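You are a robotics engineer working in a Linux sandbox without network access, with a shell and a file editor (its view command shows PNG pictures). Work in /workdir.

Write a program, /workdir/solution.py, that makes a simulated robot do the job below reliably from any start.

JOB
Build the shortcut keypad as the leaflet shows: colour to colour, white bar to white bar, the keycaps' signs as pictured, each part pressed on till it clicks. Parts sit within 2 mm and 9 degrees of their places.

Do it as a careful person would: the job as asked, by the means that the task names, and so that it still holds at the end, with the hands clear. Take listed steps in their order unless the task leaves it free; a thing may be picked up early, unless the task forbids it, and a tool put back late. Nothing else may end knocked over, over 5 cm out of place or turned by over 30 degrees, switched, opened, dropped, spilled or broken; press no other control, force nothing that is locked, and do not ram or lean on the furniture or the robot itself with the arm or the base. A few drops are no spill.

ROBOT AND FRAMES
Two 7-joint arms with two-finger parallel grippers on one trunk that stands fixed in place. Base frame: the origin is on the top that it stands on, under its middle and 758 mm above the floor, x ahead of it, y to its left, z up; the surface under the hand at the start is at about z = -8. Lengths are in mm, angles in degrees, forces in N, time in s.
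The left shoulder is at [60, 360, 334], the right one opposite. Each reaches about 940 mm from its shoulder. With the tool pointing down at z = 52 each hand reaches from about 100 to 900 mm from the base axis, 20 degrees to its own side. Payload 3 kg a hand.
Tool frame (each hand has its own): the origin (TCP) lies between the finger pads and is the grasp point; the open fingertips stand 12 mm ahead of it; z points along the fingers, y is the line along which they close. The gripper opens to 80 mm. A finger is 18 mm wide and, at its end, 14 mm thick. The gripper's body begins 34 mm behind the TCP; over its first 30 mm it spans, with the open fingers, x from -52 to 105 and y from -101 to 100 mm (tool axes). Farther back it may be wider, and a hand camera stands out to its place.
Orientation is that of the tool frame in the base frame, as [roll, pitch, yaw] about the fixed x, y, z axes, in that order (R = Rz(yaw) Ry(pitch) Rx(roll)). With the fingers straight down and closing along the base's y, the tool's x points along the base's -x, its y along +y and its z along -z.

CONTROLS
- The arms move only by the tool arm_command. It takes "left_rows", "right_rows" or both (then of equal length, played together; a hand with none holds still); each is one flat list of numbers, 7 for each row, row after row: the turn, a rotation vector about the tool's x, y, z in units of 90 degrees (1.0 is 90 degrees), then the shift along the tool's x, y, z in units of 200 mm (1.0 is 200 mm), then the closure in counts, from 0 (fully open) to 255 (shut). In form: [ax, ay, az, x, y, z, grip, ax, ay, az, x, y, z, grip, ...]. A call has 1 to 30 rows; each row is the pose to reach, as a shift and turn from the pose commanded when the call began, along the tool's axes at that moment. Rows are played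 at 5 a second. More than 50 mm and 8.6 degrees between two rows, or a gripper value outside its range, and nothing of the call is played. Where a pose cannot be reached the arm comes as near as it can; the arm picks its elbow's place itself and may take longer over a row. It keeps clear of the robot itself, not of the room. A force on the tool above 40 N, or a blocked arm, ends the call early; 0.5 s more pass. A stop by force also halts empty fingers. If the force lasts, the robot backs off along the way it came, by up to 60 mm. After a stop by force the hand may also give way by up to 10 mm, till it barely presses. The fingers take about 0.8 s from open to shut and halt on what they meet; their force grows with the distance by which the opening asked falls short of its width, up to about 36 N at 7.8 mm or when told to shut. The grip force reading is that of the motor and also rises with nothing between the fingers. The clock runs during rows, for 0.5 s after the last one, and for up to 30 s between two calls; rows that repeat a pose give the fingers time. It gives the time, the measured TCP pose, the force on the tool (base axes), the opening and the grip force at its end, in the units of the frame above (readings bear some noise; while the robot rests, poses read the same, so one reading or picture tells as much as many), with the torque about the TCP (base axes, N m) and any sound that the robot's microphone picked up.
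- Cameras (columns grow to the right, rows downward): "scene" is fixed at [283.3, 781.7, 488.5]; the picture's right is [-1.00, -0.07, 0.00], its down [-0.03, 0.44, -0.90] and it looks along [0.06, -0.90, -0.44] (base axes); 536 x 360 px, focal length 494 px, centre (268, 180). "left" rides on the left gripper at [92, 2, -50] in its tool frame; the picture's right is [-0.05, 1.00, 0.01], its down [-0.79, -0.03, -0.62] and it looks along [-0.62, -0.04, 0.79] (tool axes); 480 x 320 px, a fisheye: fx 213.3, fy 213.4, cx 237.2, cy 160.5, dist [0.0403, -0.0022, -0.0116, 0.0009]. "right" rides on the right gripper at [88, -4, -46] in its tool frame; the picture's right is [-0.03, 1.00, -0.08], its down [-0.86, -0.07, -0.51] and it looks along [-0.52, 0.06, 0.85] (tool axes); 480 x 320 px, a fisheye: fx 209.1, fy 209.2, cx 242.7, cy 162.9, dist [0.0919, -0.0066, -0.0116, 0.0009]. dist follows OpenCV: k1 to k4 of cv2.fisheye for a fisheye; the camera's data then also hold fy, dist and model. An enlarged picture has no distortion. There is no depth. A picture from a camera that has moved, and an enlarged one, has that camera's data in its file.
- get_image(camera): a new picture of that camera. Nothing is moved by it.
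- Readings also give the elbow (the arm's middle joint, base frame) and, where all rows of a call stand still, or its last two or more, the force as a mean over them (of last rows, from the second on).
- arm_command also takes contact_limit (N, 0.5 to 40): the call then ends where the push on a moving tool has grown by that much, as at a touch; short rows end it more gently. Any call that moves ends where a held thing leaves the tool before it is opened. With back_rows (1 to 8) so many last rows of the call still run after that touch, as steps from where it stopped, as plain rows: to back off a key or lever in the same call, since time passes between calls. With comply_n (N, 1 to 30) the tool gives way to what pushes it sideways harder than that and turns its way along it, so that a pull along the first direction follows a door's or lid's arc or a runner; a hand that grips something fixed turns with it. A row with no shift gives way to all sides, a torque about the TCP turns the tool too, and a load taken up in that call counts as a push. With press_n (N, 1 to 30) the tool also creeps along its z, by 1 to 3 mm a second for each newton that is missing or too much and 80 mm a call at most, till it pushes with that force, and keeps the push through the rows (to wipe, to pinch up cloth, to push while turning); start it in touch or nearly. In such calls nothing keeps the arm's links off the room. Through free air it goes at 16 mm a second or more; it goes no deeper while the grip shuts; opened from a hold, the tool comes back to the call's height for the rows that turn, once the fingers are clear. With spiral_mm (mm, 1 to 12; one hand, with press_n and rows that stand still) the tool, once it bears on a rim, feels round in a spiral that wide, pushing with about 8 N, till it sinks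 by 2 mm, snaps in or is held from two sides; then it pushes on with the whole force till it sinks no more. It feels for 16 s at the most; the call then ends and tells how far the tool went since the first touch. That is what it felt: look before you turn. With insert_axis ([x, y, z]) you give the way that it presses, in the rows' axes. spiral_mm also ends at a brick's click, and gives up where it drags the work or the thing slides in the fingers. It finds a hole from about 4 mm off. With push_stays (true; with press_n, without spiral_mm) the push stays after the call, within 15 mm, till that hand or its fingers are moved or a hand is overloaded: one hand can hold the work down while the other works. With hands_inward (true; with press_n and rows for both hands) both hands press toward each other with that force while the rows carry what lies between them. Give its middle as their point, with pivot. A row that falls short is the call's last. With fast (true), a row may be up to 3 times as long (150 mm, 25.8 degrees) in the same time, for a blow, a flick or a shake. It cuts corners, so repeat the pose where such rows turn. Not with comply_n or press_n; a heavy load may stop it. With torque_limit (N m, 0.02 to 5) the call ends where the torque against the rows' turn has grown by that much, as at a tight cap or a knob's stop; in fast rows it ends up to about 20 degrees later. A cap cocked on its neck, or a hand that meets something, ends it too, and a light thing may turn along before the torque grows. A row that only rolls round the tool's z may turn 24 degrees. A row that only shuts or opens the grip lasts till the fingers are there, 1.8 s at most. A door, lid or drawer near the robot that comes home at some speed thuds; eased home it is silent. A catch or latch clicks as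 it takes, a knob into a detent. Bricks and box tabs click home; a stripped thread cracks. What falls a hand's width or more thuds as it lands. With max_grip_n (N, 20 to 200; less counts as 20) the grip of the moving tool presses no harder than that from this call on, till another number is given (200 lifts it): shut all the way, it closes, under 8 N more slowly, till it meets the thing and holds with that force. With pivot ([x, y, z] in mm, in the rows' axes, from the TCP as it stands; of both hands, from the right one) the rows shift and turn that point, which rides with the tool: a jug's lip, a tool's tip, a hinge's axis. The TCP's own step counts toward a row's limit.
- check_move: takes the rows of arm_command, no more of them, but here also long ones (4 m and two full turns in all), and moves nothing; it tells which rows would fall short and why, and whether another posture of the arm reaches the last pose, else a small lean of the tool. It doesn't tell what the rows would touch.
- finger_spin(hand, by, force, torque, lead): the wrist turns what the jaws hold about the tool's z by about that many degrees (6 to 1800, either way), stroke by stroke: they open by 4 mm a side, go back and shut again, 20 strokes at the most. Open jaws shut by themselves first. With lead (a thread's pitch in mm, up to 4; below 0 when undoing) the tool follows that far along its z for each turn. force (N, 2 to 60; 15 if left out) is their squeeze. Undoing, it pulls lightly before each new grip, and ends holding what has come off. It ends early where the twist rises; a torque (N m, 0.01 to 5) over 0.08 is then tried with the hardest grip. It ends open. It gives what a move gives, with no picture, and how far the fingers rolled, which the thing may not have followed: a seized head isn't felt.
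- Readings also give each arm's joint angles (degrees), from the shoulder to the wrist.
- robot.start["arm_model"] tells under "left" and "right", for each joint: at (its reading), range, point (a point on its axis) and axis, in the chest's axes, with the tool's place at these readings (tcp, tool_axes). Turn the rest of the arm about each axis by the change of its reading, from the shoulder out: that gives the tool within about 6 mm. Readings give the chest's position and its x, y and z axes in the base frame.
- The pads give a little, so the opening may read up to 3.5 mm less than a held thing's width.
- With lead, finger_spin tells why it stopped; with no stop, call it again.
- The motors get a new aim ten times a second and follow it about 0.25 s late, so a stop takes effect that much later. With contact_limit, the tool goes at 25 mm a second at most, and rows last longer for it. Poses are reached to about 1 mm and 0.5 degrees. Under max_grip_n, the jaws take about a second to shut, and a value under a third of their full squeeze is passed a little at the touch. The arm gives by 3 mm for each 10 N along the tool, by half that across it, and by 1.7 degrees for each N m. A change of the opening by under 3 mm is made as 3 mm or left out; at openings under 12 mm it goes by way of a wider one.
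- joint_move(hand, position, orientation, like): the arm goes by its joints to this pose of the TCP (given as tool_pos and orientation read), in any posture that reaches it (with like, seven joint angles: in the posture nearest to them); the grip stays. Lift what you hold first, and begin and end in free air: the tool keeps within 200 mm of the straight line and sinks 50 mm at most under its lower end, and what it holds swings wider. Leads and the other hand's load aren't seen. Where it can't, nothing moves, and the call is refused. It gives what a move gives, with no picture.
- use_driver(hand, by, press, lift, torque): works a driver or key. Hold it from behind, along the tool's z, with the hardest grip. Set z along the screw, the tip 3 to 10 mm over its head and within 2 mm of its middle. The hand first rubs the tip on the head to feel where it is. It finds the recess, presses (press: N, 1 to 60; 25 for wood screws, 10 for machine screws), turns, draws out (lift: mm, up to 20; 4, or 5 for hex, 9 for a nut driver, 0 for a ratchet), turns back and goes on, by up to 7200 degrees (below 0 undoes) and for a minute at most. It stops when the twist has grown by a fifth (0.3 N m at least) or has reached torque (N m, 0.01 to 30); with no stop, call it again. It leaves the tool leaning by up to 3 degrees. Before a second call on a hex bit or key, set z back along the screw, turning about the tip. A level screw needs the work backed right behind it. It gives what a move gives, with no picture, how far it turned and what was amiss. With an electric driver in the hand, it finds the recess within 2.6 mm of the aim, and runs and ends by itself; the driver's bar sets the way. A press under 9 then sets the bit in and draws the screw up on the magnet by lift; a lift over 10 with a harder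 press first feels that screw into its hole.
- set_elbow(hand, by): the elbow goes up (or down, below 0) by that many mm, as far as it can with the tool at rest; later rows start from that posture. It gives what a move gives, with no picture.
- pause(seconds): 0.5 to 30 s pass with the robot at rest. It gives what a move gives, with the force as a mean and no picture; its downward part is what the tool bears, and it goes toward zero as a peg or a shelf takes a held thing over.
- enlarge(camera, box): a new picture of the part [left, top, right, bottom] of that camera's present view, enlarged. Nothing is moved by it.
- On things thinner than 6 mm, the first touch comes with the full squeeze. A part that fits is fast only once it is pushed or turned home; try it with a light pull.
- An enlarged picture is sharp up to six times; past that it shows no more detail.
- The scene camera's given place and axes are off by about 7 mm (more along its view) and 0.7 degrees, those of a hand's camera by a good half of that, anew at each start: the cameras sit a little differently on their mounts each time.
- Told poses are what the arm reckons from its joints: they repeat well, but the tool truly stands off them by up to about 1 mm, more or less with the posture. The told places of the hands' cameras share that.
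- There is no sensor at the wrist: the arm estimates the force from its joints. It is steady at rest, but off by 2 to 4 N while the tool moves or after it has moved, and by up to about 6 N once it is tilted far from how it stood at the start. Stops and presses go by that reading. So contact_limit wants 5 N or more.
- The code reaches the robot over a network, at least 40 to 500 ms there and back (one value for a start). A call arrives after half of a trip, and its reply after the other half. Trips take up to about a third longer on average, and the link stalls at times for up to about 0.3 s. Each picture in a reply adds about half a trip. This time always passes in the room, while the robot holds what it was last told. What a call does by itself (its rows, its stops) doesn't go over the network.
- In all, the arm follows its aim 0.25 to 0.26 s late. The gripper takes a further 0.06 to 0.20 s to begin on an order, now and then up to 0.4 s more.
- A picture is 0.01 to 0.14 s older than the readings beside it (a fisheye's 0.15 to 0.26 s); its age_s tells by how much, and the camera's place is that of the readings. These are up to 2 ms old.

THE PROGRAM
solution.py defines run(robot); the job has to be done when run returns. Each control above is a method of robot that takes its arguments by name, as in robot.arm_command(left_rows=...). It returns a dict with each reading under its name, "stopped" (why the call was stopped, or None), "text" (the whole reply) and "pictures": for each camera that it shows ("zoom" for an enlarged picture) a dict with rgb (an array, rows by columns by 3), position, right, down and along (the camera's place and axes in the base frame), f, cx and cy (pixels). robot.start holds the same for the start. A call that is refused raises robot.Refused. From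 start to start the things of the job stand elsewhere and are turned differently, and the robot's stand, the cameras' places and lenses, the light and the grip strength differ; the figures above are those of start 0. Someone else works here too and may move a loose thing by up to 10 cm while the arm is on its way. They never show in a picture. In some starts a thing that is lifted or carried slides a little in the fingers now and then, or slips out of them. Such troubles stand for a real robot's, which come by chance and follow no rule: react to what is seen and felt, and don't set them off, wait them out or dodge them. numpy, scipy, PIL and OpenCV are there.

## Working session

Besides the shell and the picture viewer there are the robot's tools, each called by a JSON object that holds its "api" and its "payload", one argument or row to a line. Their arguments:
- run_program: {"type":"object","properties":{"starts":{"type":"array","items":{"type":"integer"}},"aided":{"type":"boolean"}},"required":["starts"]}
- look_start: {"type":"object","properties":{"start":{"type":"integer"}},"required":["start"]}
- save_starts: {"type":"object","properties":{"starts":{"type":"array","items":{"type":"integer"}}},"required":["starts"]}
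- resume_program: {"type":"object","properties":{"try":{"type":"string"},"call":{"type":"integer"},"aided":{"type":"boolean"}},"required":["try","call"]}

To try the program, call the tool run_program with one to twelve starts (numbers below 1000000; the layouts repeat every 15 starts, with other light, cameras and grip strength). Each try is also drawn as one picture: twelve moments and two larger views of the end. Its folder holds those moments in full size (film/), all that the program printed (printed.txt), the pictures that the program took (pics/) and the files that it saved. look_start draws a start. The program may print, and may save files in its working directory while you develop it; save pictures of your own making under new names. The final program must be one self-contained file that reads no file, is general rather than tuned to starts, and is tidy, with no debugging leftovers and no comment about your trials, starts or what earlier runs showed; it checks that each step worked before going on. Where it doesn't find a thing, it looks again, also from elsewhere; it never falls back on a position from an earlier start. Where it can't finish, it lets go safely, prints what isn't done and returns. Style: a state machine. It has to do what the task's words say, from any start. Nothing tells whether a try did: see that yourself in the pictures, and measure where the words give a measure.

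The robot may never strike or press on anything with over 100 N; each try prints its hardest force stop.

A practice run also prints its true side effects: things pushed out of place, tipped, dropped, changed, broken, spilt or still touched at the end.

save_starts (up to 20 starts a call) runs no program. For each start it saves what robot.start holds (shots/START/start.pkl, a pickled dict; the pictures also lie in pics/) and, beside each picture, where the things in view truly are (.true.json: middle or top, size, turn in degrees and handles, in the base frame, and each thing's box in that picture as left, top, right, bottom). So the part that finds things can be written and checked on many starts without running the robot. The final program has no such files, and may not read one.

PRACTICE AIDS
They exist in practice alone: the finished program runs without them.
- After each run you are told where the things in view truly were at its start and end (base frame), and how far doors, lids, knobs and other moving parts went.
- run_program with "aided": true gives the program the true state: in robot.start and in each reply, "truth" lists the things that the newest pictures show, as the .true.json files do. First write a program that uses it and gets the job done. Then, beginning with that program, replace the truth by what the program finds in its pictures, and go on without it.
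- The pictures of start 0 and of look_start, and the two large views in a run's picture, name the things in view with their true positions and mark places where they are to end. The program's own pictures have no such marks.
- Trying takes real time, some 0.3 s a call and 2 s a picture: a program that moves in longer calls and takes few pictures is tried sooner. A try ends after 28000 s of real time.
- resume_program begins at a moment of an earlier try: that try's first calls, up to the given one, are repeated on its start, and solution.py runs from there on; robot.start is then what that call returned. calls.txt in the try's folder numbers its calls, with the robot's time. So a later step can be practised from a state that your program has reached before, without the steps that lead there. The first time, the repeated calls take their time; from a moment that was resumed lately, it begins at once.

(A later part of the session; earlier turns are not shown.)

```bash
cd /workdir && cat src/i_job.py
```

```text
# ---------------------------------------------------------------- the state machine

PATIENCE = 40
NUDGES = (0, 0, 0.7, -0.7, 0)
ROUNDED = 0.4  # by so much its rounded edges make a held keycap seem farther from the camera
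SLIDES = (0, 0, 35, -35)
STANDPOINTS = ((0, 0, 0), (20, -130, 0), (20, 130, 0), (-90, 0, 0), (100, 0, 0))
TOUCH = 8


class Job:
    """Each state is a method that checks its own work and gives the next state; a Trouble leads to recover."""

    def __init__(self, robot):
        self.robot = robot
        self.arms = [Arm(robot, side) for side in ("left", "right")]
        self.bench = Bench()
        self.planner = Planner(self.bench, self.arms)
        self.plan = self.held = self.gripped = None
        self.attempt = []
        self.mapped = False
        self.rounds = self.looks = self.probes = self.pushes = self.surveys = self.slides = 0

    def run(self):
        state = self.park
        while state:
            try:
                state = state()
            except (Trouble, self.robot.Refused) as trouble:
                print(f"Setback in {state.__name__}: {trouble}")
                self.rounds += 1
                state = None if state == self.finish else self.recover if self.rounds <= PATIENCE else self.finish
        missing = [part.name for part in self.bench.parts if not part.seated]
        print("Not fitted: " + ", ".join(missing) if missing else "The keypad is built.")

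    # Helpers

    def route(self, goal):
        """A way to the goal with the fingers, and what they hold, above all the parts."""
        below = apply(self.held, self.plan.part.shape.corners)[:, 2].max() if self.arm.holding else FINGERTIP
        return self.planner.route(self.arm, goal, 450 if self.arm.pose[2, 3] > 600 else self.bench.level + HEADROOM + below)

    def relax(self, place=None):
        """Eases the arm, on the spot or on the way to a place, as far as the hand has room to sway."""
        arm, room, start = self.arm, self.planner.hand_room, self.arm.pose
        floor = min(lowest(start) - 4, self.bench.level + HEADROOM + 16 * (place is None))
        enough = min(room(arm, start), 30) - 4
        arm.relax(start[:3, 3] if place is None else place, lambda tool: lowest(tool) > floor and room(arm, tool) > enough)

    def travel(self, stations, slack):
        """Goes by these stations, if there are any, and eases the arm; tells whether it got there."""
        if stations:
            with suppress(Jam):
                self.arm.go(*stations, slack=slack)
                self.relax()
                return True
        return False

    def move(self, goal):
        if not self.travel(self.route(goal), 4):
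            self.loosen(0.6)
            if not self.travel(self.route(goal), 4):
                raise Trouble("no way leads there")

    def view_from(self, goals):
        """Travels to the first of these high poses that is free and in reach; tells whether it got there."""
        routes = (self.route(goal) for goal in goals if self.planner.hand_room(self.arm, goal) > 20 and self.arm.reaches(goal))
        return self.travel(next(filter(None, routes), None), 45)

    def loosen(self, bearable=1.3):
        """If the arm is more cramped than that, takes the hand to where it can be eased; by the joints, if rows stall."""
        arm, start = self.arm, self.arm.pose
        places = [np.r_[arm.handy(place), max(start[2, 3], self.bench.level + 95) + higher]
                  for higher in (0, 100, -40) for place in (start[:3, 3], self.bench.hub())]
        if arm.cramp > bearable and not self.view_from(frame(place - start[:3, 3]) @ start for place in places):
            for place in places:
                if arm.cramp > bearable:
                    self.relax(place)
            if arm.cramp > 2.5 and arm.pose[2, 3] < self.bench.level + 250 and self.planner.hand_room(arm, raised(arm.pose, 100)) > 0:
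                arm.heave(100)
                self.relax()

    def use(self, arm):
        """Makes this arm the working one and parks the other, its shoulder's narrow side toward a case that lies near."""
        other, case = self.planner.other(arm), self.bench.case
        other.park(35 * (case.found and other.radius(self.bench.centre(case)) < 300))
        self.arm = arm

    def overlook(self, target, distance, heading, tilt):
        """Takes the camera to look at the target from high up, as nearly so as the arm can."""
        choices = itertools.product((0, 25, -25), (0, 50, 100), (0, 12), (0, 60, -80))
        goals = [self.arm.aimed(target + (ahead, 0, 0), distance + farther, heading + turn, tilt + lean)
                 for turn, ahead, lean, farther in choices]
        for bearable in (1.3, 0):
            self.loosen(bearable)
            if not self.arm.holding:
                self.arm.opening = 80
            if self.view_from(goals):
                return
        raise Trouble("no view from above is in reach")

    def withdraw(self):
        """Takes the hand high over the work, or as near to that as is handy."""
        self.overlook(np.r_[self.arm.handy(self.bench.hub()), self.bench.level], 380, 0, 28)

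    def close_up(self, part, margin):
        return self.arm.look(around(self.bench.centre(part), norm(part.extent) / 2 + margin))

    def spot_case(self, tops):
        """Checks the likeliest places for the case in enlarged pictures."""
        bench = self.bench
        for _, guess in sorted((case for top in tops for case in top.cases()), key=lambda case: -case[0])[:5]:
            view = self.arm.look(around(guess[:3, 3], 85))
            pose, agreement = bench.find_case(view, guess, 22, range(-27, 28, 3))
            if agreement > SURE:
                bench.place_case(upright(view.on_level(view.project(pose[:3, 3]), bench.level), yaw_of(pose)))
                return True
        return False

    def spot_parts(self, wanted, overview):
        """Checks the likeliest places for these parts in enlarged pictures; gives (part, merit, pose)."""
        bench, views, sightings = self.bench, [], []
        top, strays = TopView(overview, bench.level + 12), len(wanted) < 4
        taken = [overview.on_level(overview.project(bench.centre(part)), bench.level + 12)
                 for part in bench.parts if part.found and not part.seated]
        for part in wanted:
            spots = [(score - bench.doubt(part, pose[:3, 3]), pose[:3, 3]) for score, pose in top.parts(part)
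                     if all(norm(pose[:3, 3] - other) > 10 for other in taken)]
            for score, spot in sorted(spots, key=lambda spot: -spot[0])[:4 if part.colour and not strays else 8]:
                view = next((v for v in views if v.shows(v.project(around(spot, part.extent[0]))).all()), None)
                if view is None:
                    view = self.arm.look(around(spot + np.clip(top.places.mean((0, 1)) - spot, -35, 35), 80))
                    views.append(view)
                guess = frame((*spot[:2], bench.floors()[0]))
                pose, agreement = bench.find_loose(view, part, guess, part.extent[0] / 2 + 2, strays)
                merit = agreement + (score - bench.doubt(part, spot)) / 2
                if merit > SURE:
                    sightings.append((part, merit, pose))
                if strays and part.colour and min(merit, agreement) > CLEAR:
                    break
        return sightings

    def track_held(self):
        """Measures how the part sits in the fingers; unless it has slid, the grip's height counts too."""
        bench, part = self.bench, self.plan.part
        view = self.close_up(part, 6)
        pose, agreement = bench.find_held(view, part, self.held)
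        if agreement < SURE * (0.7 if alike(pose, view.tool @ self.held, 1.2, 3) else 1):
            raise Trouble(f"the {part.name} is not seen in the fingers")
        sunk = (view.tool @ self.gripped - pose)[2, 3]
        part.pose = bench.levelled(view, part, pose, 0.6 * sunk * (abs(sunk) < 1))
        self.held = inv(view.tool) @ part.pose
        if not alike(self.held, inv(self.plan.grasp), 7, 20) or tilt_of(self.goal() @ DOWN) > 2 * LEAN:
            raise Trouble(f"the {part.name} has slid too far")

    def case_view(self):
        """A picture of the part and of the case's marks near its seat."""
        bench, part = self.bench, self.plan.part
        marks = bench.case.shape.table[:, :3]
        marks = bench.points(bench.case.pose, marks[norm(marks - part.seat, axis=1) < (85 if part.round else 60)])
        return self.arm.look(np.vstack([marks, around(bench.centre(part), 20)]))

    def goal(self):
        """The tool's pose once the held part is where the plan wants it."""
        plan = self.plan
        return (spun(self.bench.seat(plan.part), plan.yaw) if plan.rest is None else plan.rest) @ inv(self.held)

    def plan_slide(self, shift):
        """Plans to slide the case by this much, if that is worth while and can be done; tells whether so."""
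        if self.slides < len(SLIDES) and norm(shift) > 8:
            plan = self.planner.sliding(self.arm, shift)
            if plan.cost < 10:
                self.plan = plan
                return True
        return False

    def let_go(self):
        part = self.plan.part
        part.pose, self.gripped = self.arm.pose @ self.held, None
        self.arm.ease()
        self.arm.open(self.planner.finger_room(part, part.pose, inv(self.held))[0])
        self.lift()

    def lift(self):
        """Rises clear of the parts, and out of a steep lean, in which the wrist is near its end."""
        pose, z = self.arm.pose, self.bench.level + HEADROOM + FINGERTIP + 8
        if pose[2, 3] < z and tilt_of(pose @ DOWN) > 2 * LEAN:
            pose = tool_pose(pose[:3, 3], yaw_of(pose @ DOWN))
        self.arm.go(at_height(pose, max(pose[2, 3], z)), step=12, slack=10)

    # States

    def park(self):
        for arm in self.arms[::-1]:
            arm.park()
        return self.choose

    def choose(self):
        """Picks the next thing to do."""
        bench = self.bench
        part = next((part for part in bench.parts if not part.seated), None)
        self.rounds += 1
        if part is None or self.rounds > PATIENCE:
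            return self.finish
        if not bench.case.found:
            return self.scout if bench.case.pose is None else self.find_case
        if not self.mapped:
            return self.map_room
        if not self.arm.mount.calibrated:
            return self.calibrate
        if not bench.touched:
            return self.touch
        fallen = bench.on_desk(part, part.pose)
        if not fallen and self.plan_slide(self.planner.off_feet()):
            return self.slide_case
        if not part.found:
            return self.survey
        self.plan = self.planner.best(part, self.arm)
        if self.plan_slide(self.planner.off_part(self.plan) if fallen else self.planner.into_the_open(part, self.arm)):
            return self.slide_case
        if self.plan.cost > UNSAFE:
            bench.give_up_place(part)
            self.planner.mishaps, self.mapped = [], self.rounds < PATIENCE / 2
            raise Trouble(f"there is no safe way to take the {part.name}")
        return self.approach if self.plan.arm is self.arm else self.change_arm

    def scout(self):
        """Looks over the whole desk for the case and the cluster of parts, and picks the arm for them."""
        bench = self.bench
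        for side, x, y in ((0, 290, 80), (1, 290, -80), (0, 380, 200), (1, 380, -200)):
            self.use(self.arms[side])
            self.arm.go(self.arm.aimed(np.array([x, y, 0]), 540, 0, 32))
            self.arm.relax(self.arm.pose[:3, 3])
            tops = [TopView(self.arm.look(disc(230, bench.level, x, across)), bench.level) for across in (-330, 0, 330)]
            if not self.spot_case(tops):
                continue
            spots = []
            for part in bench.parts[1:7]:
                seen = [spot for top in tops for spot in top.parts(part) if not alike(spot[1], bench.case.pose, 75, 180)]
                spots += sorted(seen, key=lambda spot: -spot[0])[:5]
            cluster = densest(spots, bench.centre(bench.case))
            for part in bench.parts:
                part.pose, part.expected = frame(cluster), cluster
            work = np.vstack([disc(100, 0, *cluster[:2])] + [bench.seat(part)[:3, 3] for part in bench.parts])
            self.use(min(self.arms, key=lambda arm: max(map(strain, arm.radius(work))) - arm.radius(work).min() / 1000))
            return self.choose
        print("The case was not found.")
        return self.finish

    def map_room(self):
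        """Finds the tall things that the hand has to keep off."""
        bench, views = self.bench, []
        target = bench.hub() + (120, -30, 0)
        for offset in ((30, 70, 0), (80, 0, 0), (30, -70, 0), (-10, 10, 0)):
            self.overlook(target + offset, 470, 0, 12)
            views.append(self.arm.look(oblong(440, 620, bench.level, target[0] + 60, target[1])))
        points = stereo_points(views)
        points = points[(points[:, 2] > bench.level + 34) & np.all([arm.radius(points) > 150 for arm in self.arms], 0)]
        points = points[cKDTree(points).query_ball_point(points, 8, return_length=True) >= 4]
        bench.room, self.mapped = np.unique(np.rint(points / 8), axis=0) * 8, True
        return self.choose

    def find_case(self):
        """Looks for the case around its last place."""
        bench = self.bench
        self.surveys += 1
        centre = bench.centre(bench.case)
        self.overlook((centre + bench.hub()) / 2, 400, (0, 35, -35)[self.surveys % 3], 26)
        if not self.spot_case([TopView(self.arm.look(around(centre, 220)), bench.level)]):
            raise Trouble("the case is not in view")
        return self.carry if self.arm.holding else self.choose

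    def calibrate(self):
        """Views the case from all round, which shows how the camera truly sits and how large the kit is."""
        arm, bench, sightings, reached = self.arm, self.bench, [], 0
        easy = bearing(bench.case.pose[:2, 3] - arm.shoulder) + arm.easy_heading
        arm.opening, arm.misses = 80, arm.misses + 1
        for turn, tilt, distance in ((-120, 0, 250), (-70, 0, 150), (-20, 25, 270), (25, 15, 160), (75, 0, 150), (120, 0, 220)):
            if not self.view_from(arm.aimed(bench.case.pose[:3, 3], away, easy + turn, lean)
                                  for away, lean in ((distance, tilt), (150, 0), (250, 0), (330, 15))):
                continue
            reached += 1
            view = arm.look(bench.points(bench.case.pose, 1.2 * MARKS))
            pose, agreement = bench.find_case(view, bench.case.pose, 15, (0, -2.5, 2.5))
            if agreement > SURE:
                sightings.append((view, bench.seen(view, pose)))
                bench.place_case(pose)
        if reached < 4 and arm.misses > 1:
            return self.change_arm
        bench.case.found = False
        if len(sightings) < 4:
            raise Trouble("the case was seen from too few sides")
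        bench.calibrate(arm.mount, sightings)
        arm.misses = 0
        return self.choose

    def touch(self):
        """Feels the height of the case's top, which the pictures don't tell well."""
        arm, bench = self.arm, self.bench
        spots = bench.points(bench.case.pose, [(x, -18, CASE_TOP[0, 2]) for x in (-15, 15, 45)]) + (0, 0, FINGERTIP)
        goal = min((tool_pose(spot, heading) for spot in spots for heading in range(0, 360, 30)),
                   key=lambda tool: self.planner.reach_cost(arm, tool))
        self.attempt = [Mishap(arm, goal, 40, 6)]
        arm.open(0)
        self.move(raised(goal, 10))
        for _ in range(12):
            before = arm.pose[2, 3]
            arm.rise(-2, step=0.4)
            if arm.force[2] > arm.unloaded[2] + 3 and arm.pose[2, 3] > before - 0.7:
                bench.correct_height(arm.mount, arm.pose[2, 3] - goal[2, 3])
                bench.touched = True
                self.lift()
                return self.choose
        bench.case.found = False
        raise Trouble("the case's top was not felt")

    def slide_case(self):
        """Draws the case a little way over the desk; if something is in the way, aslant the next time."""
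        arm, bench, plan = self.arm, self.bench, self.plan
        shift = apply(upright((0, 0, 1), SLIDES[self.slides]), (plan.rest - bench.seat(plan.part))[:3, 3])
        self.slides += 1
        arm.opening = opening = self.planner.finger_room(plan.part, bench.seat(plan.part), plan.grasp)[0]
        self.move(at_height(bench.seat(plan.part) @ plan.grasp, bench.level + HEADROOM + FINGERTIP))
        goal = raised(bench.seat(plan.part) @ plan.grasp, -5 * (not plan.part.seated))
        if arm.rise(goal[2, 3] - arm.pose[2, 3], contact_limit=TOUCH):
            raise Trouble("the way down to the case is blocked")
        arm.open(0)
        start = arm.pose
        arm.play(arm.path(frame(shift) @ start, frame(shift) @ start, step=4), contact_limit=12)
        bench.place_case(frame((*(arm.pose - start)[:2, 3], 0)) @ bench.case.pose)
        bench.case.found = False
        arm.open(opening)
        self.lift()
        return self.choose

    def survey(self):
        """Looks from above for the parts whose places aren't known, from another side each time; at last for all anew."""
        bench, sightings = self.bench, []
        anew = self.surveys >= 6 or not len(self.planner.tray)
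        lost = [part for part in bench.parts if not part.seated and (anew or not part.found)]
        bench.share_out(lost, sightings)
        for _ in range(3):
            wanted = [part for part in lost if not part.found]
            if not wanted or lost[0].found and not anew:
                break
            centre = np.r_[wanted[0].expected[:2], bench.level]
            aside = STANDPOINTS[self.surveys % len(STANDPOINTS) * (not anew)]
            self.overlook(centre + aside, 380, (0, 35, -35)[self.surveys % 3], 28)
            overview = self.arm.look(disc(170 + 30 * (self.surveys % 4), bench.level, *centre[:2]))
            sightings += self.spot_parts(wanted, overview)
            bench.share_out(lost, sightings)
            self.surveys += 1
        if not len(self.planner.tray):
            if sum(part.found for part in bench.parts) < 10:
                bench.share_out(lost, [])
                raise Trouble("most parts are not in view")
            bench.find_board(overview)
            self.planner.lay_out_tray()
        return self.choose

    def change_arm(self):
        self.withdraw()
        self.use(self.planner.other(self.arm))
        self.withdraw()
        return self.choose

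    def approach(self):
        """Measures the part from above and again from right over it."""
        arm, bench, part, grasp = self.arm, self.bench, self.plan.part, self.plan.grasp
        self.held, self.probes, self.pushes = inv(grasp), 0, 0
        looks, self.looks = self.looks + 1, 0
        self.attempt = [Mishap(arm, part.pose @ grasp, 6, 6), Mishap(arm, part.pose @ grasp, 180, 1)]
        arm.opening, planned = self.planner.finger_room(part, part.pose, grasp)[0], part.pose
        for far in (True, False):
            self.loosen(1.3 if far else 3)
            goal = at_height(part.pose @ grasp, bench.level + HEADROOM + FINGERTIP)
            if not far:
                self.move(goal)
            elif not self.view_from(raised(goal, 50) @ frame((-ahead, 0, 0)) for ahead in (50, 25, 0)):
                self.move(goal)
            view = self.close_up(part, 22 if far else 4)
            pose, agreement = bench.find_again(view, part, 18 if far else 3)
            confirmed = alike(pose, planned, 5, 12) and (tilt_of(pose) > TIPPED) == part.tipped
            if agreement < (SURE if confirmed or looks < 3 else CLEAR):
                bench.give_up_place(part)
                raise Trouble(f"the {part.name} is not where it was")
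            part.pose, part.expected = pose, pose[:3, 3]
            if not confirmed:
                self.looks = looks
                return self.choose
        if alike(pose, bench.seat(part), 15, 180):
            bench.track_case(self.case_view(), 10)
        return self.grip if bench.stand_off(view, part, pose) is None else self.check

    def grip(self):
        arm, part, grasp = self.arm, self.plan.part, self.plan.grasp
        goal, opening = part.pose @ grasp, arm.opening
        if not self.route(self.goal()):
            self.attempt = [Mishap(arm, self.goal(), 6, 6), Mishap(arm, goal, 6, 2)]
            raise Trouble(f"the {part.name} can't be carried there with this grasp")
        self.attempt = [Mishap(arm, goal, 6, 3), Mishap(arm, self.goal(), 20, 1.5)]
        arm.centre(goal, 0.6)
        arm.rise(goal[2, 3] - arm.pose[2, 3], contact_limit=TOUCH)
        if arm.pose[2, 3] > goal[2, 3] + 1.5:
            self.attempt = [Mishap(either, spun(goal, turn), 26, 8) for either in self.arms for turn in (0, 180)]
            raise Trouble(f"the way down to the {part.name} is blocked")
        arm.grip(self.planner.width(part, grasp))
        if part.tipped and not arm.holding:
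            arm.grip(part.extent.min())
        if not arm.holding:
            arm.open(opening)
            if part.tipped:
                self.bench.give_up_place(part)
            raise Trouble(f"the fingers missed the {part.name}")
        self.held = self.gripped = inv(arm.pose) @ part.pose
        self.lift()
        return self.carry if self.plan.rest is None else self.set_down

    def carry(self):
        """Takes the part high over its seat and makes sure of it and of the case."""
        arm, part = self.arm, self.plan.part
        self.move(raised(self.goal(), HEADROOM - part.seat[2]))
        if not arm.holding:
            raise Trouble(f"the {part.name} has left the fingers")
        part.pose = arm.pose @ self.held
        self.bench.track_case(self.case_view(), 6)
        self.track_held()
        return self.align

    def align(self):
        """Lines the part up just over its seat; after a miss, a little nearer or farther, which pictures tell least."""
        arm, part = self.arm, self.plan.part
        for _ in range(3):
            goal = raised(self.goal(), part.travel + 1.6)
            arm.go(at_height(goal, max(arm.pose[2, 3], goal[2, 3])), goal, step=10)
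            if arm.force[2] > TOUCH - 1.5:
                raise Trouble(f"the {part.name} touches too early")
            part.pose = arm.pose @ self.held
            self.bench.track_case(self.case_view(), 3)
            self.track_held()
            if alike(raised(self.goal(), part.travel + 1.6), arm.pose, 1.5, 2):
                aim = frame((self.goal() @ self.held - part.pose)[:3, 3]) @ arm.pose
                arm.centre(aim @ frame((NUDGES[self.probes] - ROUNDED * (part.kind == "keycap"), 0, 0)), 0.25)
                return self.insert
        raise Trouble(f"the {part.name} does not stay in line")

    def insert(self):
        """Lowers the part lightly into its seat, giving way to the bevels; the last try feels round for the way in."""
        arm, part = self.arm, self.plan.part
        entered, arm.clicked = self.goal()[2, 3] + part.entry, False
        self.probes += 1
        last = self.probes == len(NUDGES)
        arm.rise(entered - 1.2 - arm.pose[2, 3])
        for _ in range(4):
            if arm.pose[2, 3] > entered:
                arm.rise(-np.clip((arm.unloaded[2] + TOUCH - arm.force[2]) / STIFFNESS, 0, 0.6), arm.give)
        if last and arm.pose[2, 3] > entered:
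            arm.feel()
        if arm.clicked or arm.pose[2, 3] <= entered:
            return self.press
        arm.ease()
        arm.rise(2)
        if last or not arm.holding:
            raise Trouble(f"the {part.name} does not go in")
        return self.align

    def press(self):
        """Presses a keycap or a knob home. A part that sinks into the case is only let down onto its catch,
        to be pushed from above: in the grip, its click could jolt the hand or dash the fingers on the case."""
        arm, part = self.arm, self.plan.part
        if part.round:
            arm.opening = 0
        arm.press(24 if part.seat[2] > 0 else arm.unloaded[2] + 5.5, self.goal()[2, 3] - 1.2)
        self.let_go()
        return self.check

    def check(self):
        """Sees whether the part sits; with no click heard, that takes a push and a plain sight of it."""
        bench, part = self.bench, self.plan.part
        part.pose, part.expected = bench.seat(part), bench.seat(part)[:3, 3]
        bench.track_case(self.case_view(), 8)
        view = self.close_up(part, 7)
        fits = [bench.settle(view, part, raised(bench.seat(part), height), (2, 2, 2, 0.1, 0.1, 3), (0.7, 0.5, 0.4, 0.4))
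                for height in np.arange(0, part.travel, 0.8)]
        pose, agreement = max(fits, key=lambda fit: fit[1])
        height = bench.stand_off(view, part, pose)
        if agreement < 0.9 * SURE or height is None:
            raise Trouble(f"the {part.name} is not seen on its seat")
        part.pose = raised(bench.seat(part), height)
        if height > (0.9 if self.arm.clicked else 0.5 if self.pushes and agreement > 1.2 * SURE else -9):
            return self.push
        part.seated, part.pose = True, bench.seat(part)
        self.rounds = self.surveys = 0
        self.planner.mishaps, self.attempt, bench.decoys = [], [], []
        return self.choose

    def push(self):
        """Presses on the part's top with the shut fingers, with the other tip each time."""
        arm, bench, part = self.arm, self.bench, self.plan.part
        self.pushes += 1
        if self.pushes > 3:
            raise Trouble(f"the {part.name} does not click")
        top = bench.points(at_height(bench.seat(part), part.pose[2, 3]), (0, 0, part.shape.table[:, 2].max()))
        tips = apply(arm.pose, [(np.clip(-40 * arm.pose[2, 0], -7.5, 7.5), side * (-1) ** self.pushes, FINGERTIP) for side in (4, -4)])
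        goal = min((frame(top - tip) @ arm.pose for tip in tips), key=lambda tool: max(self.planner.reach_cost(arm, tool), 3))
        arm.opening = 0
        arm.go(arm.pose, raised(goal, 8))
        arm.open(0)
        arm.clicked = False
        arm.rise(-10)
        arm.press(35, arm.pose[2, 3] - part.travel)
        self.lift()
        arm.open(30)
        return self.check

    def set_down(self):
        """Leaves the held part at the plan's resting place; if it touches early there and elsewhere, it has slid."""
        arm, goal = self.arm, self.goal()
        self.probes += 1 + (tilt_of(self.plan.rest) > TIPPED)
        self.attempt = [Mishap(arm, goal, 20, 4)]
        self.move(raised(goal, 16))
        arm.rise(-16.3, contact_limit=TOUCH)
        if arm.pose[2, 3] > goal[2, 3] + 2.4 * self.probes:
            raise Trouble(f"something lies under the {self.plan.part.name}")
        self.let_go()
        return self.choose

    def recover(self):
        """Gets the hand clear and empty."""
        arm, plan = self.arm, self.plan
        if self.bench.case.pose is None:
            return self.park
        self.planner.mishaps, self.attempt = self.planner.mishaps + self.attempt, []
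        with suppress(Trouble):
            self.lift()
        if arm.holding:
            if not self.bench.case.found and self.rounds < PATIENCE / 2:
                return self.find_case
            self.plan = self.planner.resting(arm, plan.part, inv(self.held), self.planner.free_spots(plan.part))
            return self.set_down
        if self.gripped is not None:
            plan.part.expected, plan.part.found = arm.pose[:3, 3], False
            self.gripped, self.slides = None, 0
        return self.choose

    def finish(self):
        """Lets go of anything held and takes the hand well clear."""
        arm = self.arm
        if arm.holding:
            arm.rise(self.bench.level - 20 - arm.pose[2, 3], contact_limit=TOUCH)
            arm.open(arm.gap + 8)
        arm.rise(max(self.bench.level + 110 - arm.pose[2, 3], 0), step=20)
        if self.bench.case.pose is not None:
            self.withdraw()


def run(robot):
    Job(robot).run()
```

```bash
cd /workdir && cat src/f_arm.py && cat sub.py
```

```text
# ---------------------------------------------------------------- arms

DOWN = np.diag([-1.0, 1.0, -1.0, 1.0])
FINGERTIP = 12.0
WRIST, WRIST_OFFSET = 207.0, 88.0
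STIFFNESS = 3.3


def tool_pose(position, heading, tilt=0.0):
    """Fingers down, the camera looking toward heading; a tilt turns its look further down."""
    return upright(position, heading) @ frame(turn=(0, tilt, 0)) @ DOWN


class Trouble(Exception):
    """A step did not work out."""


class Jam(Trouble):
    """The robot has stopped an arm that came too near itself."""


class Linkage:
    """An arm's joints: where they put the tool, and which postures leave it free to move on."""

    SPARE = np.array([30, 20, 30, 7, 30, 15, 25])

    def __init__(self, model, chest):
        self.axes, self.points, self.zero = np.array(model["axis"]), np.add(model["point"], chest), np.array(model["at"])
        self.low, self.high = np.transpose(model["range"])
        self.tool = frame(np.add(model["tcp"], chest))
        self.tool[:3, :3] = np.transpose(model["tool_axes"])

    def place(self, joints):
        pose = np.eye(4)
        for axis, point, angle in zip(self.axes, self.points, joints - self.zero):
            pose = pose @ frame(point, axis * angle) @ frame(-point)
        return pose @ self.tool

    def cramps(self, joints):
        """How near each joint is to its end and the forearm to the shoulder, how far the upper arm is wound round
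        and leans aside, and how far the wrist is wound round and bent back."""
        nearness = np.maximum(1 - np.minimum(joints - self.low, self.high - joints) / self.SPARE, 0)
        folded = np.clip((joints[2:5] - (0, 162, 0)) / (30, 10, -30), 0, 1).prod()
        return np.r_[3 * nearness ** 2, 2 * folded, joints[2] / 70, joints[1] * np.sin(np.radians(joints[2])) / 20,
                     max(abs(joints[4]) - 100, 0) / 25, min(joints[5], 0) / 8]

    def eased(self, tool, seed, pull, rigour=1.0):
        """The easiest posture for this pose of the tool; the stronger the pull, the nearer it stays to the seed,
        and the less the rigour, the more the tool may turn."""
        def misfit(joints):
            error = inv(tool) @ self.place(joints)
            return np.r_[error[:3, 3] / 2, rigour * turn_of(error), self.cramps(joints), pull * (joints - seed)]

        return least_squares(misfit, seed, max_nfev=30).x

    def easier(self, joints, tool, free):
        """A clearly easier posture for this pose, if there is one on whose way the tool sways only where it is free."""
        cramp = norm(self.cramps(joints))
        if cramp < 0.6:
            return None
        outward = self.axes[0, 2] * bearing(tool[:3, 3] - self.points[0])
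        postures = [self.eased(tool, np.r_[outward, 10, 0, 150, side, 30, joints[6]], 0) for side in (-30, 30)]
        postures += [self.eased(tool, joints, pull) for pull in (0.004, 0.012, 0.03, 0.06)]
        postures = [posture for posture in postures if norm(self.cramps(posture)) < cramp - 0.3]
        postures.sort(key=lambda posture: norm(self.cramps(posture)) + norm(posture - joints) / 500)
        return next((posture for posture in postures if all(free(self.place(way)) for way in np.linspace(joints, posture, 9))), None)


class Arm:
    def __init__(self, robot, side):
        self.robot, self.side = robot, side
        self.reading = robot.start
        self.linkage = Linkage(robot.start["arm_model"][side], robot.start["chest position"])
        self.root = self.linkage.points[0]
        self.shoulder = self.root[:2]
        self.wrist_sense = np.sign(self.linkage.axes[6, 2])
        self.easy_heading = (self.linkage.low[6] + self.linkage.high[6]) / 2 * self.wrist_sense
        self.lens = robot.start["pictures"][side]
        self.mount = Mount(inv(self.pose) @ camera_pose(self.lens))
        self.opening, self.unloaded = self.gap, self.force
        self.clicked = self.holding = False
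        self.misses = 0

    @property
    def pose(self):
        pose = frame(self.reading[self.side + "_tool_pos"])
        pose[:3, :3] = Rotation.from_euler("xyz", self.reading[self.side + "_orientation"], degrees=True).as_matrix()
        return pose

    @property
    def gap(self):
        return self.reading[self.side + "_finger_gap"]

    @property
    def joints(self):
        return np.array(self.reading[self.side + "_joint angles"], float)

    @property
    def cramp(self):
        return norm(self.linkage.cramps(self.joints))

    @property
    def force(self):
        return np.array(self.reading[self.side + "_wrist_force"])

    @property
    def give(self):
        """The step aside that takes off a push from the side."""
        push = (self.force - self.unloaded)[:2]
        return 0.13 * max(norm(push) - 0.7, 0) * unit(push)

    def radius(self, point):
        return norm(point[..., :2] - self.shoulder, axis=-1)

    def handy(self, point):
        """The nearest place (x, y) over which the hand can rise and turn freely."""
        return self.shoulder + unit(point[:2] - self.shoulder) * np.clip(self.radius(point), 350, 600)

    def slack(self, tool):
        """By how much (mm) this pose lies within reach, neither too near the shoulder nor too far from it."""
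        x, y, z = apply(inv(tool), self.root) + (0, 0, WRIST)
        return min(norm((x, y, z * (2.2 if z < 0 else 1.5))) - 280, 660 - np.hypot(np.hypot(x, y) - WRIST_OFFSET, z))

    def forearm_room(self, tool, other):
        """How far the forearm's bulge beside the wrist stays from the other arm's shoulder; for want of room,
        the robot would swing the elbow out."""
        wrist = apply(tool, (0, 0, -WRIST))
        bulge = apply(upright(wrist, bearing(wrist[:2] - self.shoulder)), (-WRIST_OFFSET, 80 * np.sign(other.shoulder[1]), 0))
        x, y, z = apply(inv(upright(other.root, other.joints[0] * other.linkage.axes[0, 2])), bulge)
        return norm((x, max(abs(y) - 70, 0), z)) - 105

    def twist(self, pose):
        """How far the wrist is turned from the middle of its range at this pose."""
        return wrap(yaw_of(pose @ DOWN) - bearing(pose[:2, 3] - self.shoulder) - self.easy_heading)

    def path(self, *stations, step=35.0, turn=8.0):
        """Poses from here through the stations, within the wrist's range and clear of the arm's own foot."""
        twist = self.joints[6] * self.wrist_sense - self.easy_heading
        ends, poses = [], []
        for pose in (self.pose,) + stations:
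            change = wrap(self.twist(pose) - twist)
            twist = self.twist(pose) if ends and abs(change) > 20 else twist + change
            heading = bearing(pose[:2, 3] - self.shoulder) + self.easy_heading + twist
            ends.append(np.r_[pose[:3, 3], heading, turn_of(upright((0, 0, 0), -heading) @ pose @ DOWN)])
        for start, end in zip(ends, ends[1:]):
            span = end - start
            count = int(max(norm(span[:3]) / step, norm(span[3:]) / turn)) + 1
            closest = min(self.radius(start), self.radius(end), 300)
            for now in start + np.outer(np.arange(1, count + 1) / count, span):
                now[:2] = self.shoulder + unit(now[:2] - self.shoulder) * max(self.radius(now), closest)
                poses.append(upright(now[:3], now[3]) @ frame(turn=now[4:]) @ DOWN)
        return poses

    def rows(self, poses):
        back, closure = inv(self.pose), round(255 * (1 - np.clip(self.opening, 0, 80) / 80))
        numbers, last = [], np.zeros(3)
        for step in back @ np.array(poses):
            turn = turn_of(step)
            last = min(turn, turn - 360 * unit(turn), key=lambda either: norm(either - last))
            numbers += [float(v) for v in (*last / 90, *step[:3, 3] / 200, closure)]
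        return {self.side + "_rows": numbers}

    def note(self, reading):
        self.reading = reading
        self.clicked |= any(word in str(reading.get("heard")) for word in ("snap", "click"))
        self.holding &= self.gap > self.opening + 0.5 and "left the tool" not in str(reading["stopped"])

    def play(self, poses, **options):
        """Plays the poses as rows; gives the reason if they were stopped."""
        for first in range(0, len(poses) - 1, 29):
            self.note(self.robot.arm_command(**self.rows(poses[first:first + 30]), **options))
            if self.reading["stopped"]:
                break
        return self.reading["stopped"]

    def reaches(self, *stations):
        """Whether the arm can pass through these poses from where it is."""
        poses = self.path(*stations)
        try:
            return "short" not in self.robot.check_move(**self.rows(poses[::-(len(poses) // 30 + 1)][::-1]))["text"]
        except self.robot.Refused:
            return False

    def go(self, *stations, step=35.0, slack=4):
        """Moves through free air by way of these poses and settles at the last, within slack mm and degrees."""
        goal = stations[-1]
        for way in (stations, (goal,)):
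            stopped = self.play(self.path(*way, goal, step=step))
            if stopped:
                raise Jam(stopped) if "robot's body" in stopped else Trouble(stopped)
            if alike(self.pose, goal, slack, slack):
                self.unloaded = self.force
                return
            if not alike(self.pose, goal, 20, 10):
                break
        raise Trouble("the arm fell short of its pose")

    def swing(self, goal, like):
        """Goes by the joints, to a posture like this one, if the robot finds a way."""
        angles = Rotation.from_matrix(goal[:3, :3]).as_euler("xyz", degrees=True)
        with suppress(self.robot.Refused):
            self.note(self.robot.joint_move(hand=self.side, position=goal[:3, 3].tolist(), orientation=angles.tolist(), like=like.tolist()))

    def relax(self, place, free=lambda tool: True):
        """Eases the posture, with the tool ending at this place, as rows wind the arm up and stall at the ends of its joints."""
        goal = frame(place - self.pose[:3, 3]) @ self.pose
        for _ in range(4):
            before = self.joints
            offset = self.pose @ inv(self.linkage.place(before))
            like = self.linkage.easier(before, inv(offset) @ goal, lambda tool: free(offset @ tool))
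            if like is None:
                break
            self.swing(goal, like)
            if norm(self.joints - like) > norm(before - like) / 2:
                break

    def heave(self, by):
        """Rises by the joints and lets the tool turn as it has to, which works even with the wrist at its ends."""
        start = self.linkage.place(self.joints)
        like = self.linkage.eased(raised(start, by), self.joints, 0.15, 0.02)
        self.swing(self.pose @ inv(start) @ self.linkage.place(like), like)

    def centre(self, goal, tolerance):
        """Brings the tool right over the goal by little hops, as the joints stick at small moves and then overshoot."""
        for hop in range(8):
            error = np.r_[(self.pose - goal)[:2, 3], 0]
            if norm(error) < tolerance + 0.05 * hop:
                break
            over = frame(0.45 * error * (hop > 0)) @ at_height(goal, self.pose[2, 3])
            self.go(raised(over, 2), over)

    def rise(self, by, aside=(0, 0), step=None, **options):
        """Goes up (or down) in short rows; gives the reason of a stop."""
        end = frame((*aside, by)) @ self.pose
        return self.play(self.path(end, end, step=step or np.clip(abs(by) / 8, 1, 2.5)), **options)

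    def feel(self):
        """Feels round for the way in, and pushes in lightly."""
        self.play([self.pose] * 6, press_n=12, spiral_mm=2, insert_axis=[float(v) for v in -self.pose[2, :3]])

    def press(self, force, lowest):
        """Pushes straight down, harder by steps, till something clicks or this force or height is reached; then eases off."""
        given = np.zeros(2)
        for _ in range(13):
            missing = force - self.force[2]
            if self.clicked or missing < 2 or self.pose[2, 3] < lowest:
                break
            given += self.give
            if self.rise(-np.clip(missing, 4, 7) / STIFFNESS, self.give):
                break
        self.ease(-given)

    def ease(self, back=(0, 0)):
        """Takes the push off, with this step back from giving way."""
        for aside in (back, (0, 0), (0, 0)):
            if self.force[2] > self.unloaded[2] + 4.5:
                self.rise((self.force[2] - self.unloaded[2] - 1) / STIFFNESS, aside)

    def open(self, opening):
        self.opening, self.holding = opening, False
        self.play([self.pose] * 2)

    def grip(self, width):
        """Closes no further than a firm hold takes, so that nothing is squeezed out of the fingers."""
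        self.open(0.79 * width)
        self.holding = self.opening + 0.8 < self.gap < width + 2

    def look(self, points):
        """An enlarged picture that shows these points."""
        local = apply(inv(self.pose @ self.mount.true), points)
        local[:, 2] = np.maximum(local[:, 2], 0.5 * norm(local[:, :2], axis=1))
        lens, size = self.lens, np.array(self.lens["rgb"].shape[1::-1])
        matrix = np.array([[lens["f"], 0, lens["cx"]], [0, lens["fy"], lens["cy"]], [0, 0, 1]])
        pixels = cv2.fisheye.projectPoints(local[None], np.zeros(3), np.zeros(3), matrix,
                                           np.array(lens["dist"], float))[0][0]
        low = np.clip(pixels.min(0), 0, size - 40)
        high = np.clip(pixels.max(0), low + 40, size)
        reply = self.robot.enlarge(camera=self.side, box=[int(v) for v in (*low, *high)])
        return View(reply["pictures"]["zoom"], self.mount, self.gap)

    def aimed(self, target, distance, heading, tilt):
        """The tool pose at which the camera looks at the target from this distance."""
        camera = tool_pose((0, 0, 0), heading, tilt) @ self.mount.true
        return tool_pose(target - camera[:3, 3] - distance * camera[:3, 2], heading, tilt)

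    def park(self, turn=0):
        """Goes high over the shoulder, with that turned inward by so much; by the joints, as rows would swing the elbow far out."""
        parked = tool_pose((self.shoulder[0] + 150, self.shoulder[1], 700), 0)
        if not alike(self.pose, parked, 60, 60):
            self.go(tool_pose((*self.handy(self.pose[:3, 3]), 520), yaw_of(self.pose @ DOWN)), slack=100)
            self.relax(self.pose[:3, 3])
        self.swing(parked, np.array([turn, -50, -turn / 4, 100, -turn / 4, 130, 0.7 * turn]))
        self.go(parked, slack=100)
def sub(f,a,b):
    s=open(f).read(); assert s.count(a)==1,(f,a,s.count(a)); open(f,'w').write(s.replace(a,b))
def between(f,a,b,new):
    s=open(f).read(); assert s.count(a)==1,(f,a,s.count(a)); i=s.index(a); j=s.index(b,i+1) if b else len(s); open(f,'w').write(s[:i]+new+s[j:])
```

```bash
cd /workdir && cat src/h_plan.py
```

```text
# ---------------------------------------------------------------- planning

# Boxes in the tool's frame around the gripper's body, the camera and the wrist.
HAND = np.array([[[-45, -102, -200], [32, 102, -34]], [[20, -22, -200], [120, 22, -38]], [[-60, -85, -400], [85, 85, -110]]])
SKIRT = oblong(165, 204, -34, 37)
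# How near the robot lets the tool come to its mast, by the angle between the mast and the tool's heading.
KEEP_OFF = np.array([[0, 35, 50, 70, 90, 110, 132, 152, 180], [83, 85, 103, 123, 131, 127, 104, 127, 137]])
HEADROOM = 25.0
LEAN, STEEPEST = 12.0, 49.0
ARM_CHANGE, UNSAFE = 6.0, 50.0

# grasp: the tool's pose in the part's frame. A plan ends on the seat, turned by yaw, or else at a resting place.
Plan = namedtuple("Plan", "cost arm part grasp yaw rest")
# A tool pose that has failed: those within the angle of it cost more from then on.
Mishap = namedtuple("Mishap", "arm tool angle cost")


def cheapest(plans):
    return min(plans, key=lambda plan: plan.cost)


def dearer(plan, by):
    return plan._replace(cost=plan.cost + by)


def change_cost(arm, working):
    """What it costs to work with this arm next; more if its calibration has failed."""
    return ARM_CHANGE * (1 + arm.misses) * (arm is not working)


def clearance(tool, boxes, points):
    """The least distance of the points from boxes that ride on the tool; below zero inside."""
    local = apply(inv(tool), points)[:, None]
    beyond = np.maximum(boxes[:, 0] - local, local - boxes[:, 1])
    return (norm(beyond.clip(0), axis=2) + beyond.max(2).clip(max=0)).min(initial=99)


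def lowest(tool):
    """The height of the hand's lowest point."""
    return apply(tool, np.vstack([oblong(18, 60, FINGERTIP), SKIRT]))[:, 2].min()


def strain(radius):
    """What it costs an arm to work at this distance from its shoulder."""
    return (max(290 - radius, 0) / 50) ** 2 + (max(radius - 680, 0) / 40) ** 2


class Planner:
    def __init__(self, bench, arms):
        self.bench, self.arms = bench, arms
        self.mishaps = []
        self.tray = np.zeros((0, 3))

    def width(self, part, grasp):
        return np.ptp(part.shape.corners @ grasp[:3, 1]) * self.bench.size + 2 * part.shape.table[:, 16].max()

    def finger_room(self, part, pose, grasp):
        """The opening for this grasp, and the room that it leaves between the fingers and other things."""
        bench, tool, shut = self.bench, pose @ grasp, self.width(part, grasp) / 2
        near = [other for other in bench.parts if other is not part and other.found and alike(other.pose, pose, 80, 180)]
        points = np.vstack([bench.points(other.pose, other.shape.table[:, :3]) for other in near] + [bench.walls()])
        points = points[points[:, 2] > apply(tool, oblong(18, 18, FINGERTIP))[:, 2].min()]
        points = points[norm(points - tool[:3, 3], axis=1) < 90]
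        for margin in (4.5, 3.2, 2.0):
            half = shut + margin
            fingers = np.array([[[-9, shut, -60], [9, half + 14, 12]], [[-9, -half - 14, -60], [9, -shut, 12]],
                                [[-12, -half - 32, -60], [12, half + 32, -14]]])
            room = clearance(tool, fingers, points)
            if room > margin - 1:
                break
        return 2 * half, room

    def other(self, arm):
        return self.arms[arm is self.arms[0]]

    def hand_room(self, arm, tool):
        """How far the hand is from the tall things about it, and the forearm from the other arm."""
        near = self.bench.room[norm(self.bench.room - apply(tool, (0, 0, -200)), axis=1) < 310]
        return min(clearance(tool, HAND, near), arm.forearm_room(tool, self.other(arm)))

    def low_room(self, tool):
        """The room between the hand and the kit, which it only comes near when it leans far or reaches down to the desk."""
        bench = self.bench
        if apply(tool, SKIRT)[:, 2].min() > bench.level + HEADROOM + 2:
            return 99
        points = [bench.points(part.pose, part.shape.corners) for part in bench.parts if part.found]
        return clearance(tool, HAND, np.vstack(points + [bench.walls(), self.tray]))

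    def body_room(self, tool):
        """How far the hand is from where the robot stops it, at its mast and at the thicker feet of its arms."""
        posts = np.array([(0, 0)] + [arm.shoulder for arm in self.arms])
        toward = posts - apply(tool, [(0, 0, -50), (0, 0, -150)])[:, None, :2]
        return (norm(toward, axis=2) - (0, 74, 74) - np.interp(abs(wrap(bearing(toward.T).T - yaw_of(tool @ DOWN))), *KEEP_OFF)).min()

    def reach_cost(self, arm, tool):
        """How awkward this pose of the tool, and the one over it, is for the arm."""
        slack = arm.slack(at_height(tool, self.bench.level + HEADROOM + 19))
        cost = sum((max(25 - margin, 0) / 14) ** 2 + 10 * (margin < 2) for margin in (slack, self.body_room(tool)))
        twist = abs(arm.twist(tool))
        cost += 0.6 * (twist / 150) ** 8 + (max(twist - 155, 0) / 5) ** 2 + max(1.5 * tool[2, 0], -4 * tool[2, 0])
        return cost + sum(m.cost for m in self.mishaps if m.arm is arm and alike(tool, m.tool, 12, m.angle))

    def cost(self, arm, part, pose, grasp):
        """How awkward it is to hold the part at this pose with this grasp."""
        tool = pose @ grasp
        cost = self.reach_cost(arm, tool)
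        if cost > UNSAFE:
            return cost
        cost += (max(3 - self.finger_room(part, pose, grasp)[1], 0) / 1.5) ** 3
        room = min(self.hand_room(arm, tool) - max(tilt_of(tool @ DOWN) - LEAN, 0), 4 * self.low_room(tool))
        return cost + (max(30 - room, 0) / 14) ** 3 + UNSAFE * (room < 0)

    def grasps(self, part):
        """Upright and leaning grasps. Pads flat on a keycap's slopes would shoot it out, so upright ones take its corners."""
        grasps = []
        for heading in range(0, 360, min(part.period, 90)):
            hold = upright((0, 0, part.hold * self.bench.size), heading)
            grasps += [hold @ tool_pose((0, 0, FINGERTIP), turn) for turn in ((-37, 37) if part.kind == "keycap" else (0,))]
            grasps += [hold @ tool_pose((way * part.tip, 0, 0), 0, way * LEAN) @ frame((way * 9, 0, -FINGERTIP)) for way in (1, -1)]
        return grasps

    def feasible(self, part, grasp):
        """Whether the hand can lean as far as the part is tipped, with both fingers off the floor."""
        tool = part.pose @ grasp
        lean = bearing((-tool[2, 2], tool[2, 0]))
        return not part.tipped or (abs(tool[2, 1]) < 0.1 and -LEAN < lean < STEEPEST
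                                   and lowest(tool) > self.bench.underside(part, part.pose) + 0.8)

    def rough_grasps(self, part):
        """(cost, grasp) across a fallen part, best square to it, with a corner of the pads round its widest place."""
        bench, grasps = self.bench, []
        underside, middle = bench.underside(part, part.pose), bench.centre(part)
        floor = underside + max(min(bench.floors() - underside, key=abs), 0)
        across = bearing(min(part.pose[:3, :2].T, key=lambda axis: abs(axis[2])))
        for turn, lean in itertools.product(range(0, 360, 15), (-LEAN, 0, 30, 45)):
            facing = upright(middle, across + turn)
            waist = apply(inv(facing), bench.points(part.pose, part.waist)) * (1, 0, 0)
            tool = facing @ tool_pose(waist, 0, lean) @ frame((4, 0, 3.5 - FINGERTIP))
            grasps.append((abs(wrap(turn, 90)) ** 0.6, inv(part.pose) @ raised(tool, max(floor + 1.2 - lowest(tool), 0))))
        return grasps

    def endings(self, arm, part, grasp):
        """(cost, yaw) of the best way to seat the part with this grasp."""
        seat, endings = self.bench.seat(part), []
        for yaw in range(0, 360, part.period):
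            ahead = apply(inv(spun(seat, yaw) @ grasp), self.bench.points(self.bench.case.pose, (0, -20, 0)))
            blind = max(-ahead[0], 0) / 60
            endings.append((self.cost(arm, part, spun(seat, yaw), grasp) + blind ** 2, yaw))
        return min(endings)

    def free_spots(self, part):
        """Places among the parts' first ones that lie far from all others."""
        others = np.array([other.pose[:3, 3] for other in self.bench.parts if other is not part])
        room = np.minimum(cKDTree(others[:, :2]).query(self.tray[:, :2])[0], 50)
        room -= 0.05 * norm(self.tray - self.tray.mean(0), axis=1)
        spots = []
        for spot in self.tray[np.argsort(-room)]:
            if len(spots) < 5 and all(norm(spot - other) > 30 for other in spots):
                spots.append(spot)
        return spots

    def resting(self, arm, part, grasp, spots):
        """The best way to leave the part at one of the spots, as nearly upright as the hand can lean;
        if it will fall back, turned round for the next try."""
        axis, plans = inv(grasp)[:3, 2], []
        lean = np.clip(bearing((-axis[2], axis[0])), -LEAN, STEEPEST)
        for spot, heading in itertools.product(spots, range(0, 360, 45)):
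            rest = self.bench.laid(part, tool_pose(spot, heading, lean) @ inv(grasp), spot)
            rest = raised(rest, max(spot[2] + 1 - lowest(rest @ grasp), 0))
            turn, tilt = abs(arm.twist(rest @ grasp) - arm.twist(part.pose @ grasp)), tilt_of(rest)
            falls_back = part.tipped and (tilt > 38 or part.kind == "display") and tilt > tilt_of(part.pose) - 55
            cost = self.cost(arm, part, rest, grasp) + tilt / 8 + (8 + abs(turn - 150) / 30 if falls_back else turn / 300)
            plans.append(Plan(cost, arm, part, grasp, None, rest))
        return cheapest(plans)

    def shifting(self, part, working, spots):
        """The best way to take the part, also a fallen one, to one of the spots."""
        grasps = [(0, grasp) for grasp in self.grasps(part) if self.feasible(part, grasp)]
        if part.tipped or self.bench.on_desk(part, part.pose):
            grasps += self.rough_grasps(part)
        picks = [Plan(cost + self.cost(arm, part, part.pose, grasp) + change_cost(arm, working), arm, part, grasp, None, None)
                 for arm in self.arms for cost, grasp in grasps]
        bound = cheapest(picks).cost + 12
        return cheapest(dearer(self.resting(pick.arm, part, pick.grasp, spots), pick.cost) for pick in picks if pick.cost < bound)

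    def lay_out_tray(self):
        """Notes the flat stretch on which the parts stand, but for the display's holder."""
        display, *places = [part.pose[:3, 3] for part in self.bench.parts if part.found or part.kind == "display"]
        z = np.median(places, axis=0)[2]
        places = np.array([place[:2] for place in places if abs(place[2] - z) < 8])
        grid = np.array(list(itertools.product(*(np.arange(a, b, 4.0) for a, b in zip(places.min(0), places.max(0))))))
        walls = ConvexHull(places).equations
        grid = grid[((grid @ walls[:, :2].T + walls[:, 2]).max(1) < -8) & (norm(grid - display[:2], axis=1) > 60)]
        self.tray = np.c_[grid, np.full(len(grid), z)]

    def plans(self, part, working):
        """Ways to seat the part straight away, and ways to stand it somewhere handier first."""
        options = [(arm, grasp) for arm in self.arms for grasp in self.grasps(part) if self.feasible(part, grasp)]
        picks = [self.cost(arm, part, part.pose, grasp) + change_cost(arm, working) for arm, grasp in options]
        endings = [self.endings(arm, part, grasp) for arm, grasp in options]
        direct = [Plan(pick + cost, arm, part, grasp, yaw, None)
                  for (arm, grasp), pick, (cost, yaw) in zip(options, picks, endings)]
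        if part.tipped:
            return direct, [dearer(self.shifting(part, working, self.free_spots(part)), min(endings)[0] if endings else 0)]
        if cheapest(direct).cost < min(picks) + min(endings)[0] + 3 and min(picks) < 6:
            return direct, []
        relays = [dearer(self.shifting(part, working, self.free_spots(part)), 10)] if self.bench.on_desk(part, part.pose) else []
        for spot, yaw in itertools.product(self.free_spots(part), range(0, part.period, 30)):
            rest = upright(spot, yaw)
            there = [self.cost(arm, part, rest, grasp) for arm, grasp in options]
            for (arm, grasp), pick, drop in zip(options, picks, there):
                onward = min(again + cost + change_cost(other, arm)
                             for (other, _), again, (cost, _) in zip(options, there, endings))
                relays.append(Plan(3 + pick + drop + onward, arm, part, grasp, None, rest))
        return direct, relays

    def clearing(self, part, working):
        """Ways to move the part's nearest neighbour away, each with what the part then costs."""
        loose = [other for other in self.bench.parts if other is not part and other.found and not other.seated]
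        other = min(loose, key=lambda other: norm(other.pose[:3, 3] - part.pose[:3, 3]), default=None)
        if other is None or not alike(other.pose, part.pose, 45, 180):
            return []
        other.found = False
        onward = min(plan.cost for plans in self.plans(part, working) for plan in plans)
        other.found = True
        spots = [spot for spot in self.free_spots(other) if norm(spot - part.pose[:3, 3]) > 45]
        return [dearer(self.shifting(other, working, spots[:2]), 4 + onward)] if spots else []

    def best(self, part, working):
        direct, relays = self.plans(part, working)
        return cheapest(direct + relays + (self.clearing(part, working) if relays else []))

    def off_feet(self):
        """How far the case has to slide so that no seat lies too close to an arm's foot."""
        away = min((self.bench.seat(part)[:2, 3] - arm.shoulder for part in self.bench.parts for arm in self.arms), key=norm)
        return unit(away) * max(176 - norm(away), 0)

    def off_part(self, plan):
        """How far the case has to slide from a part that has fallen beside it, if that leaves no good grasp."""
        bench, middle = self.bench, self.bench.centre(plan.part)
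        wall = np.clip(apply(inv(bench.case.pose), middle) / bench.size, CASE_TOP.min(0), CASE_TOP.max(0))
        away = (bench.points(bench.case.pose, wall) - middle)[:2]
        return unit(away) * max(38 - norm(away), 0) * (self.cost(plan.arm, plan.part, plan.part.pose, plan.grasp) > 3)

    def into_the_open(self, part, working):
        """How far the case has to slide if the hand has no room at the part's seat."""
        bench, start, options = self.bench, self.bench.case.pose, []
        for shift in np.vstack([np.zeros(3)] + [disc(radius, 0, sides=12) for radius in (25, 50)]):
            bench.place_case(frame(shift) @ start)
            cost = min(self.endings(arm, part, grasp)[0] + change_cost(arm, working) for arm in self.arms for grasp in self.grasps(part))
            meets_board = any(bench.floor_under(corner, 0) > bench.level for corner in bench.points(bench.case.pose, CASE_TOP))
            options.append((cost + norm(self.off_feet()) + shift.any() * (8 + norm(shift) / 20 + 20 * meets_board), shift[:2]))
            if options[0][0] < 12:
                break
        bench.place_case(start)
        return min(options, key=lambda option: option[0])[1]

    def sliding(self, arm, shift):
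        """The best way to slide the case: by a part that sits, or by a shaft in place of its knob."""
        handles = [(part, self.bench.seat(part)) for part in self.bench.parts if part.round or part.seated and part.kind != "keycap"]
        return cheapest(Plan(self.cost(arm, part, seat, grasp), arm, part, grasp, None, frame((*shift, 0)) @ seat)
                        for part, seat in handles for grasp in self.grasps(part))

    def route(self, arm, goal, floor):
        """Stations to the goal that keep the tool over the floor height and the hand off what stands about."""
        start = arm.pose
        enough, routes = min(22, self.hand_room(arm, start), self.hand_room(arm, goal)) - 2, []
        detours = [[]] + [[arm.handy(place)] for place in (self.bench.hub(), start[:3, 3], goal[:3, 3])]
        for extra, detour in itertools.product((0, 60, 140, 300), detours):
            up, over = (at_height(pose, max(pose[2, 3], floor + extra)) for pose in (start, goal))
            between = [frame((*(place - pose[:2, 3]), 0)) @ pose for place in detour for pose in (up, over)]
            stations = [up, up] * bool(up[2, 3] > start[2, 3] + 1) + between + [over, over, goal]
            room = min(self.hand_room(arm, pose) for pose in arm.path(*stations))
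            if room >= enough and arm.reaches(*stations):
                return stations
            if min(enough, 0) < room < enough:
                routes.append((room, stations))
        return next((stations for _, stations in sorted(routes, key=lambda r: -r[0]) if arm.reaches(*stations)), None)
```

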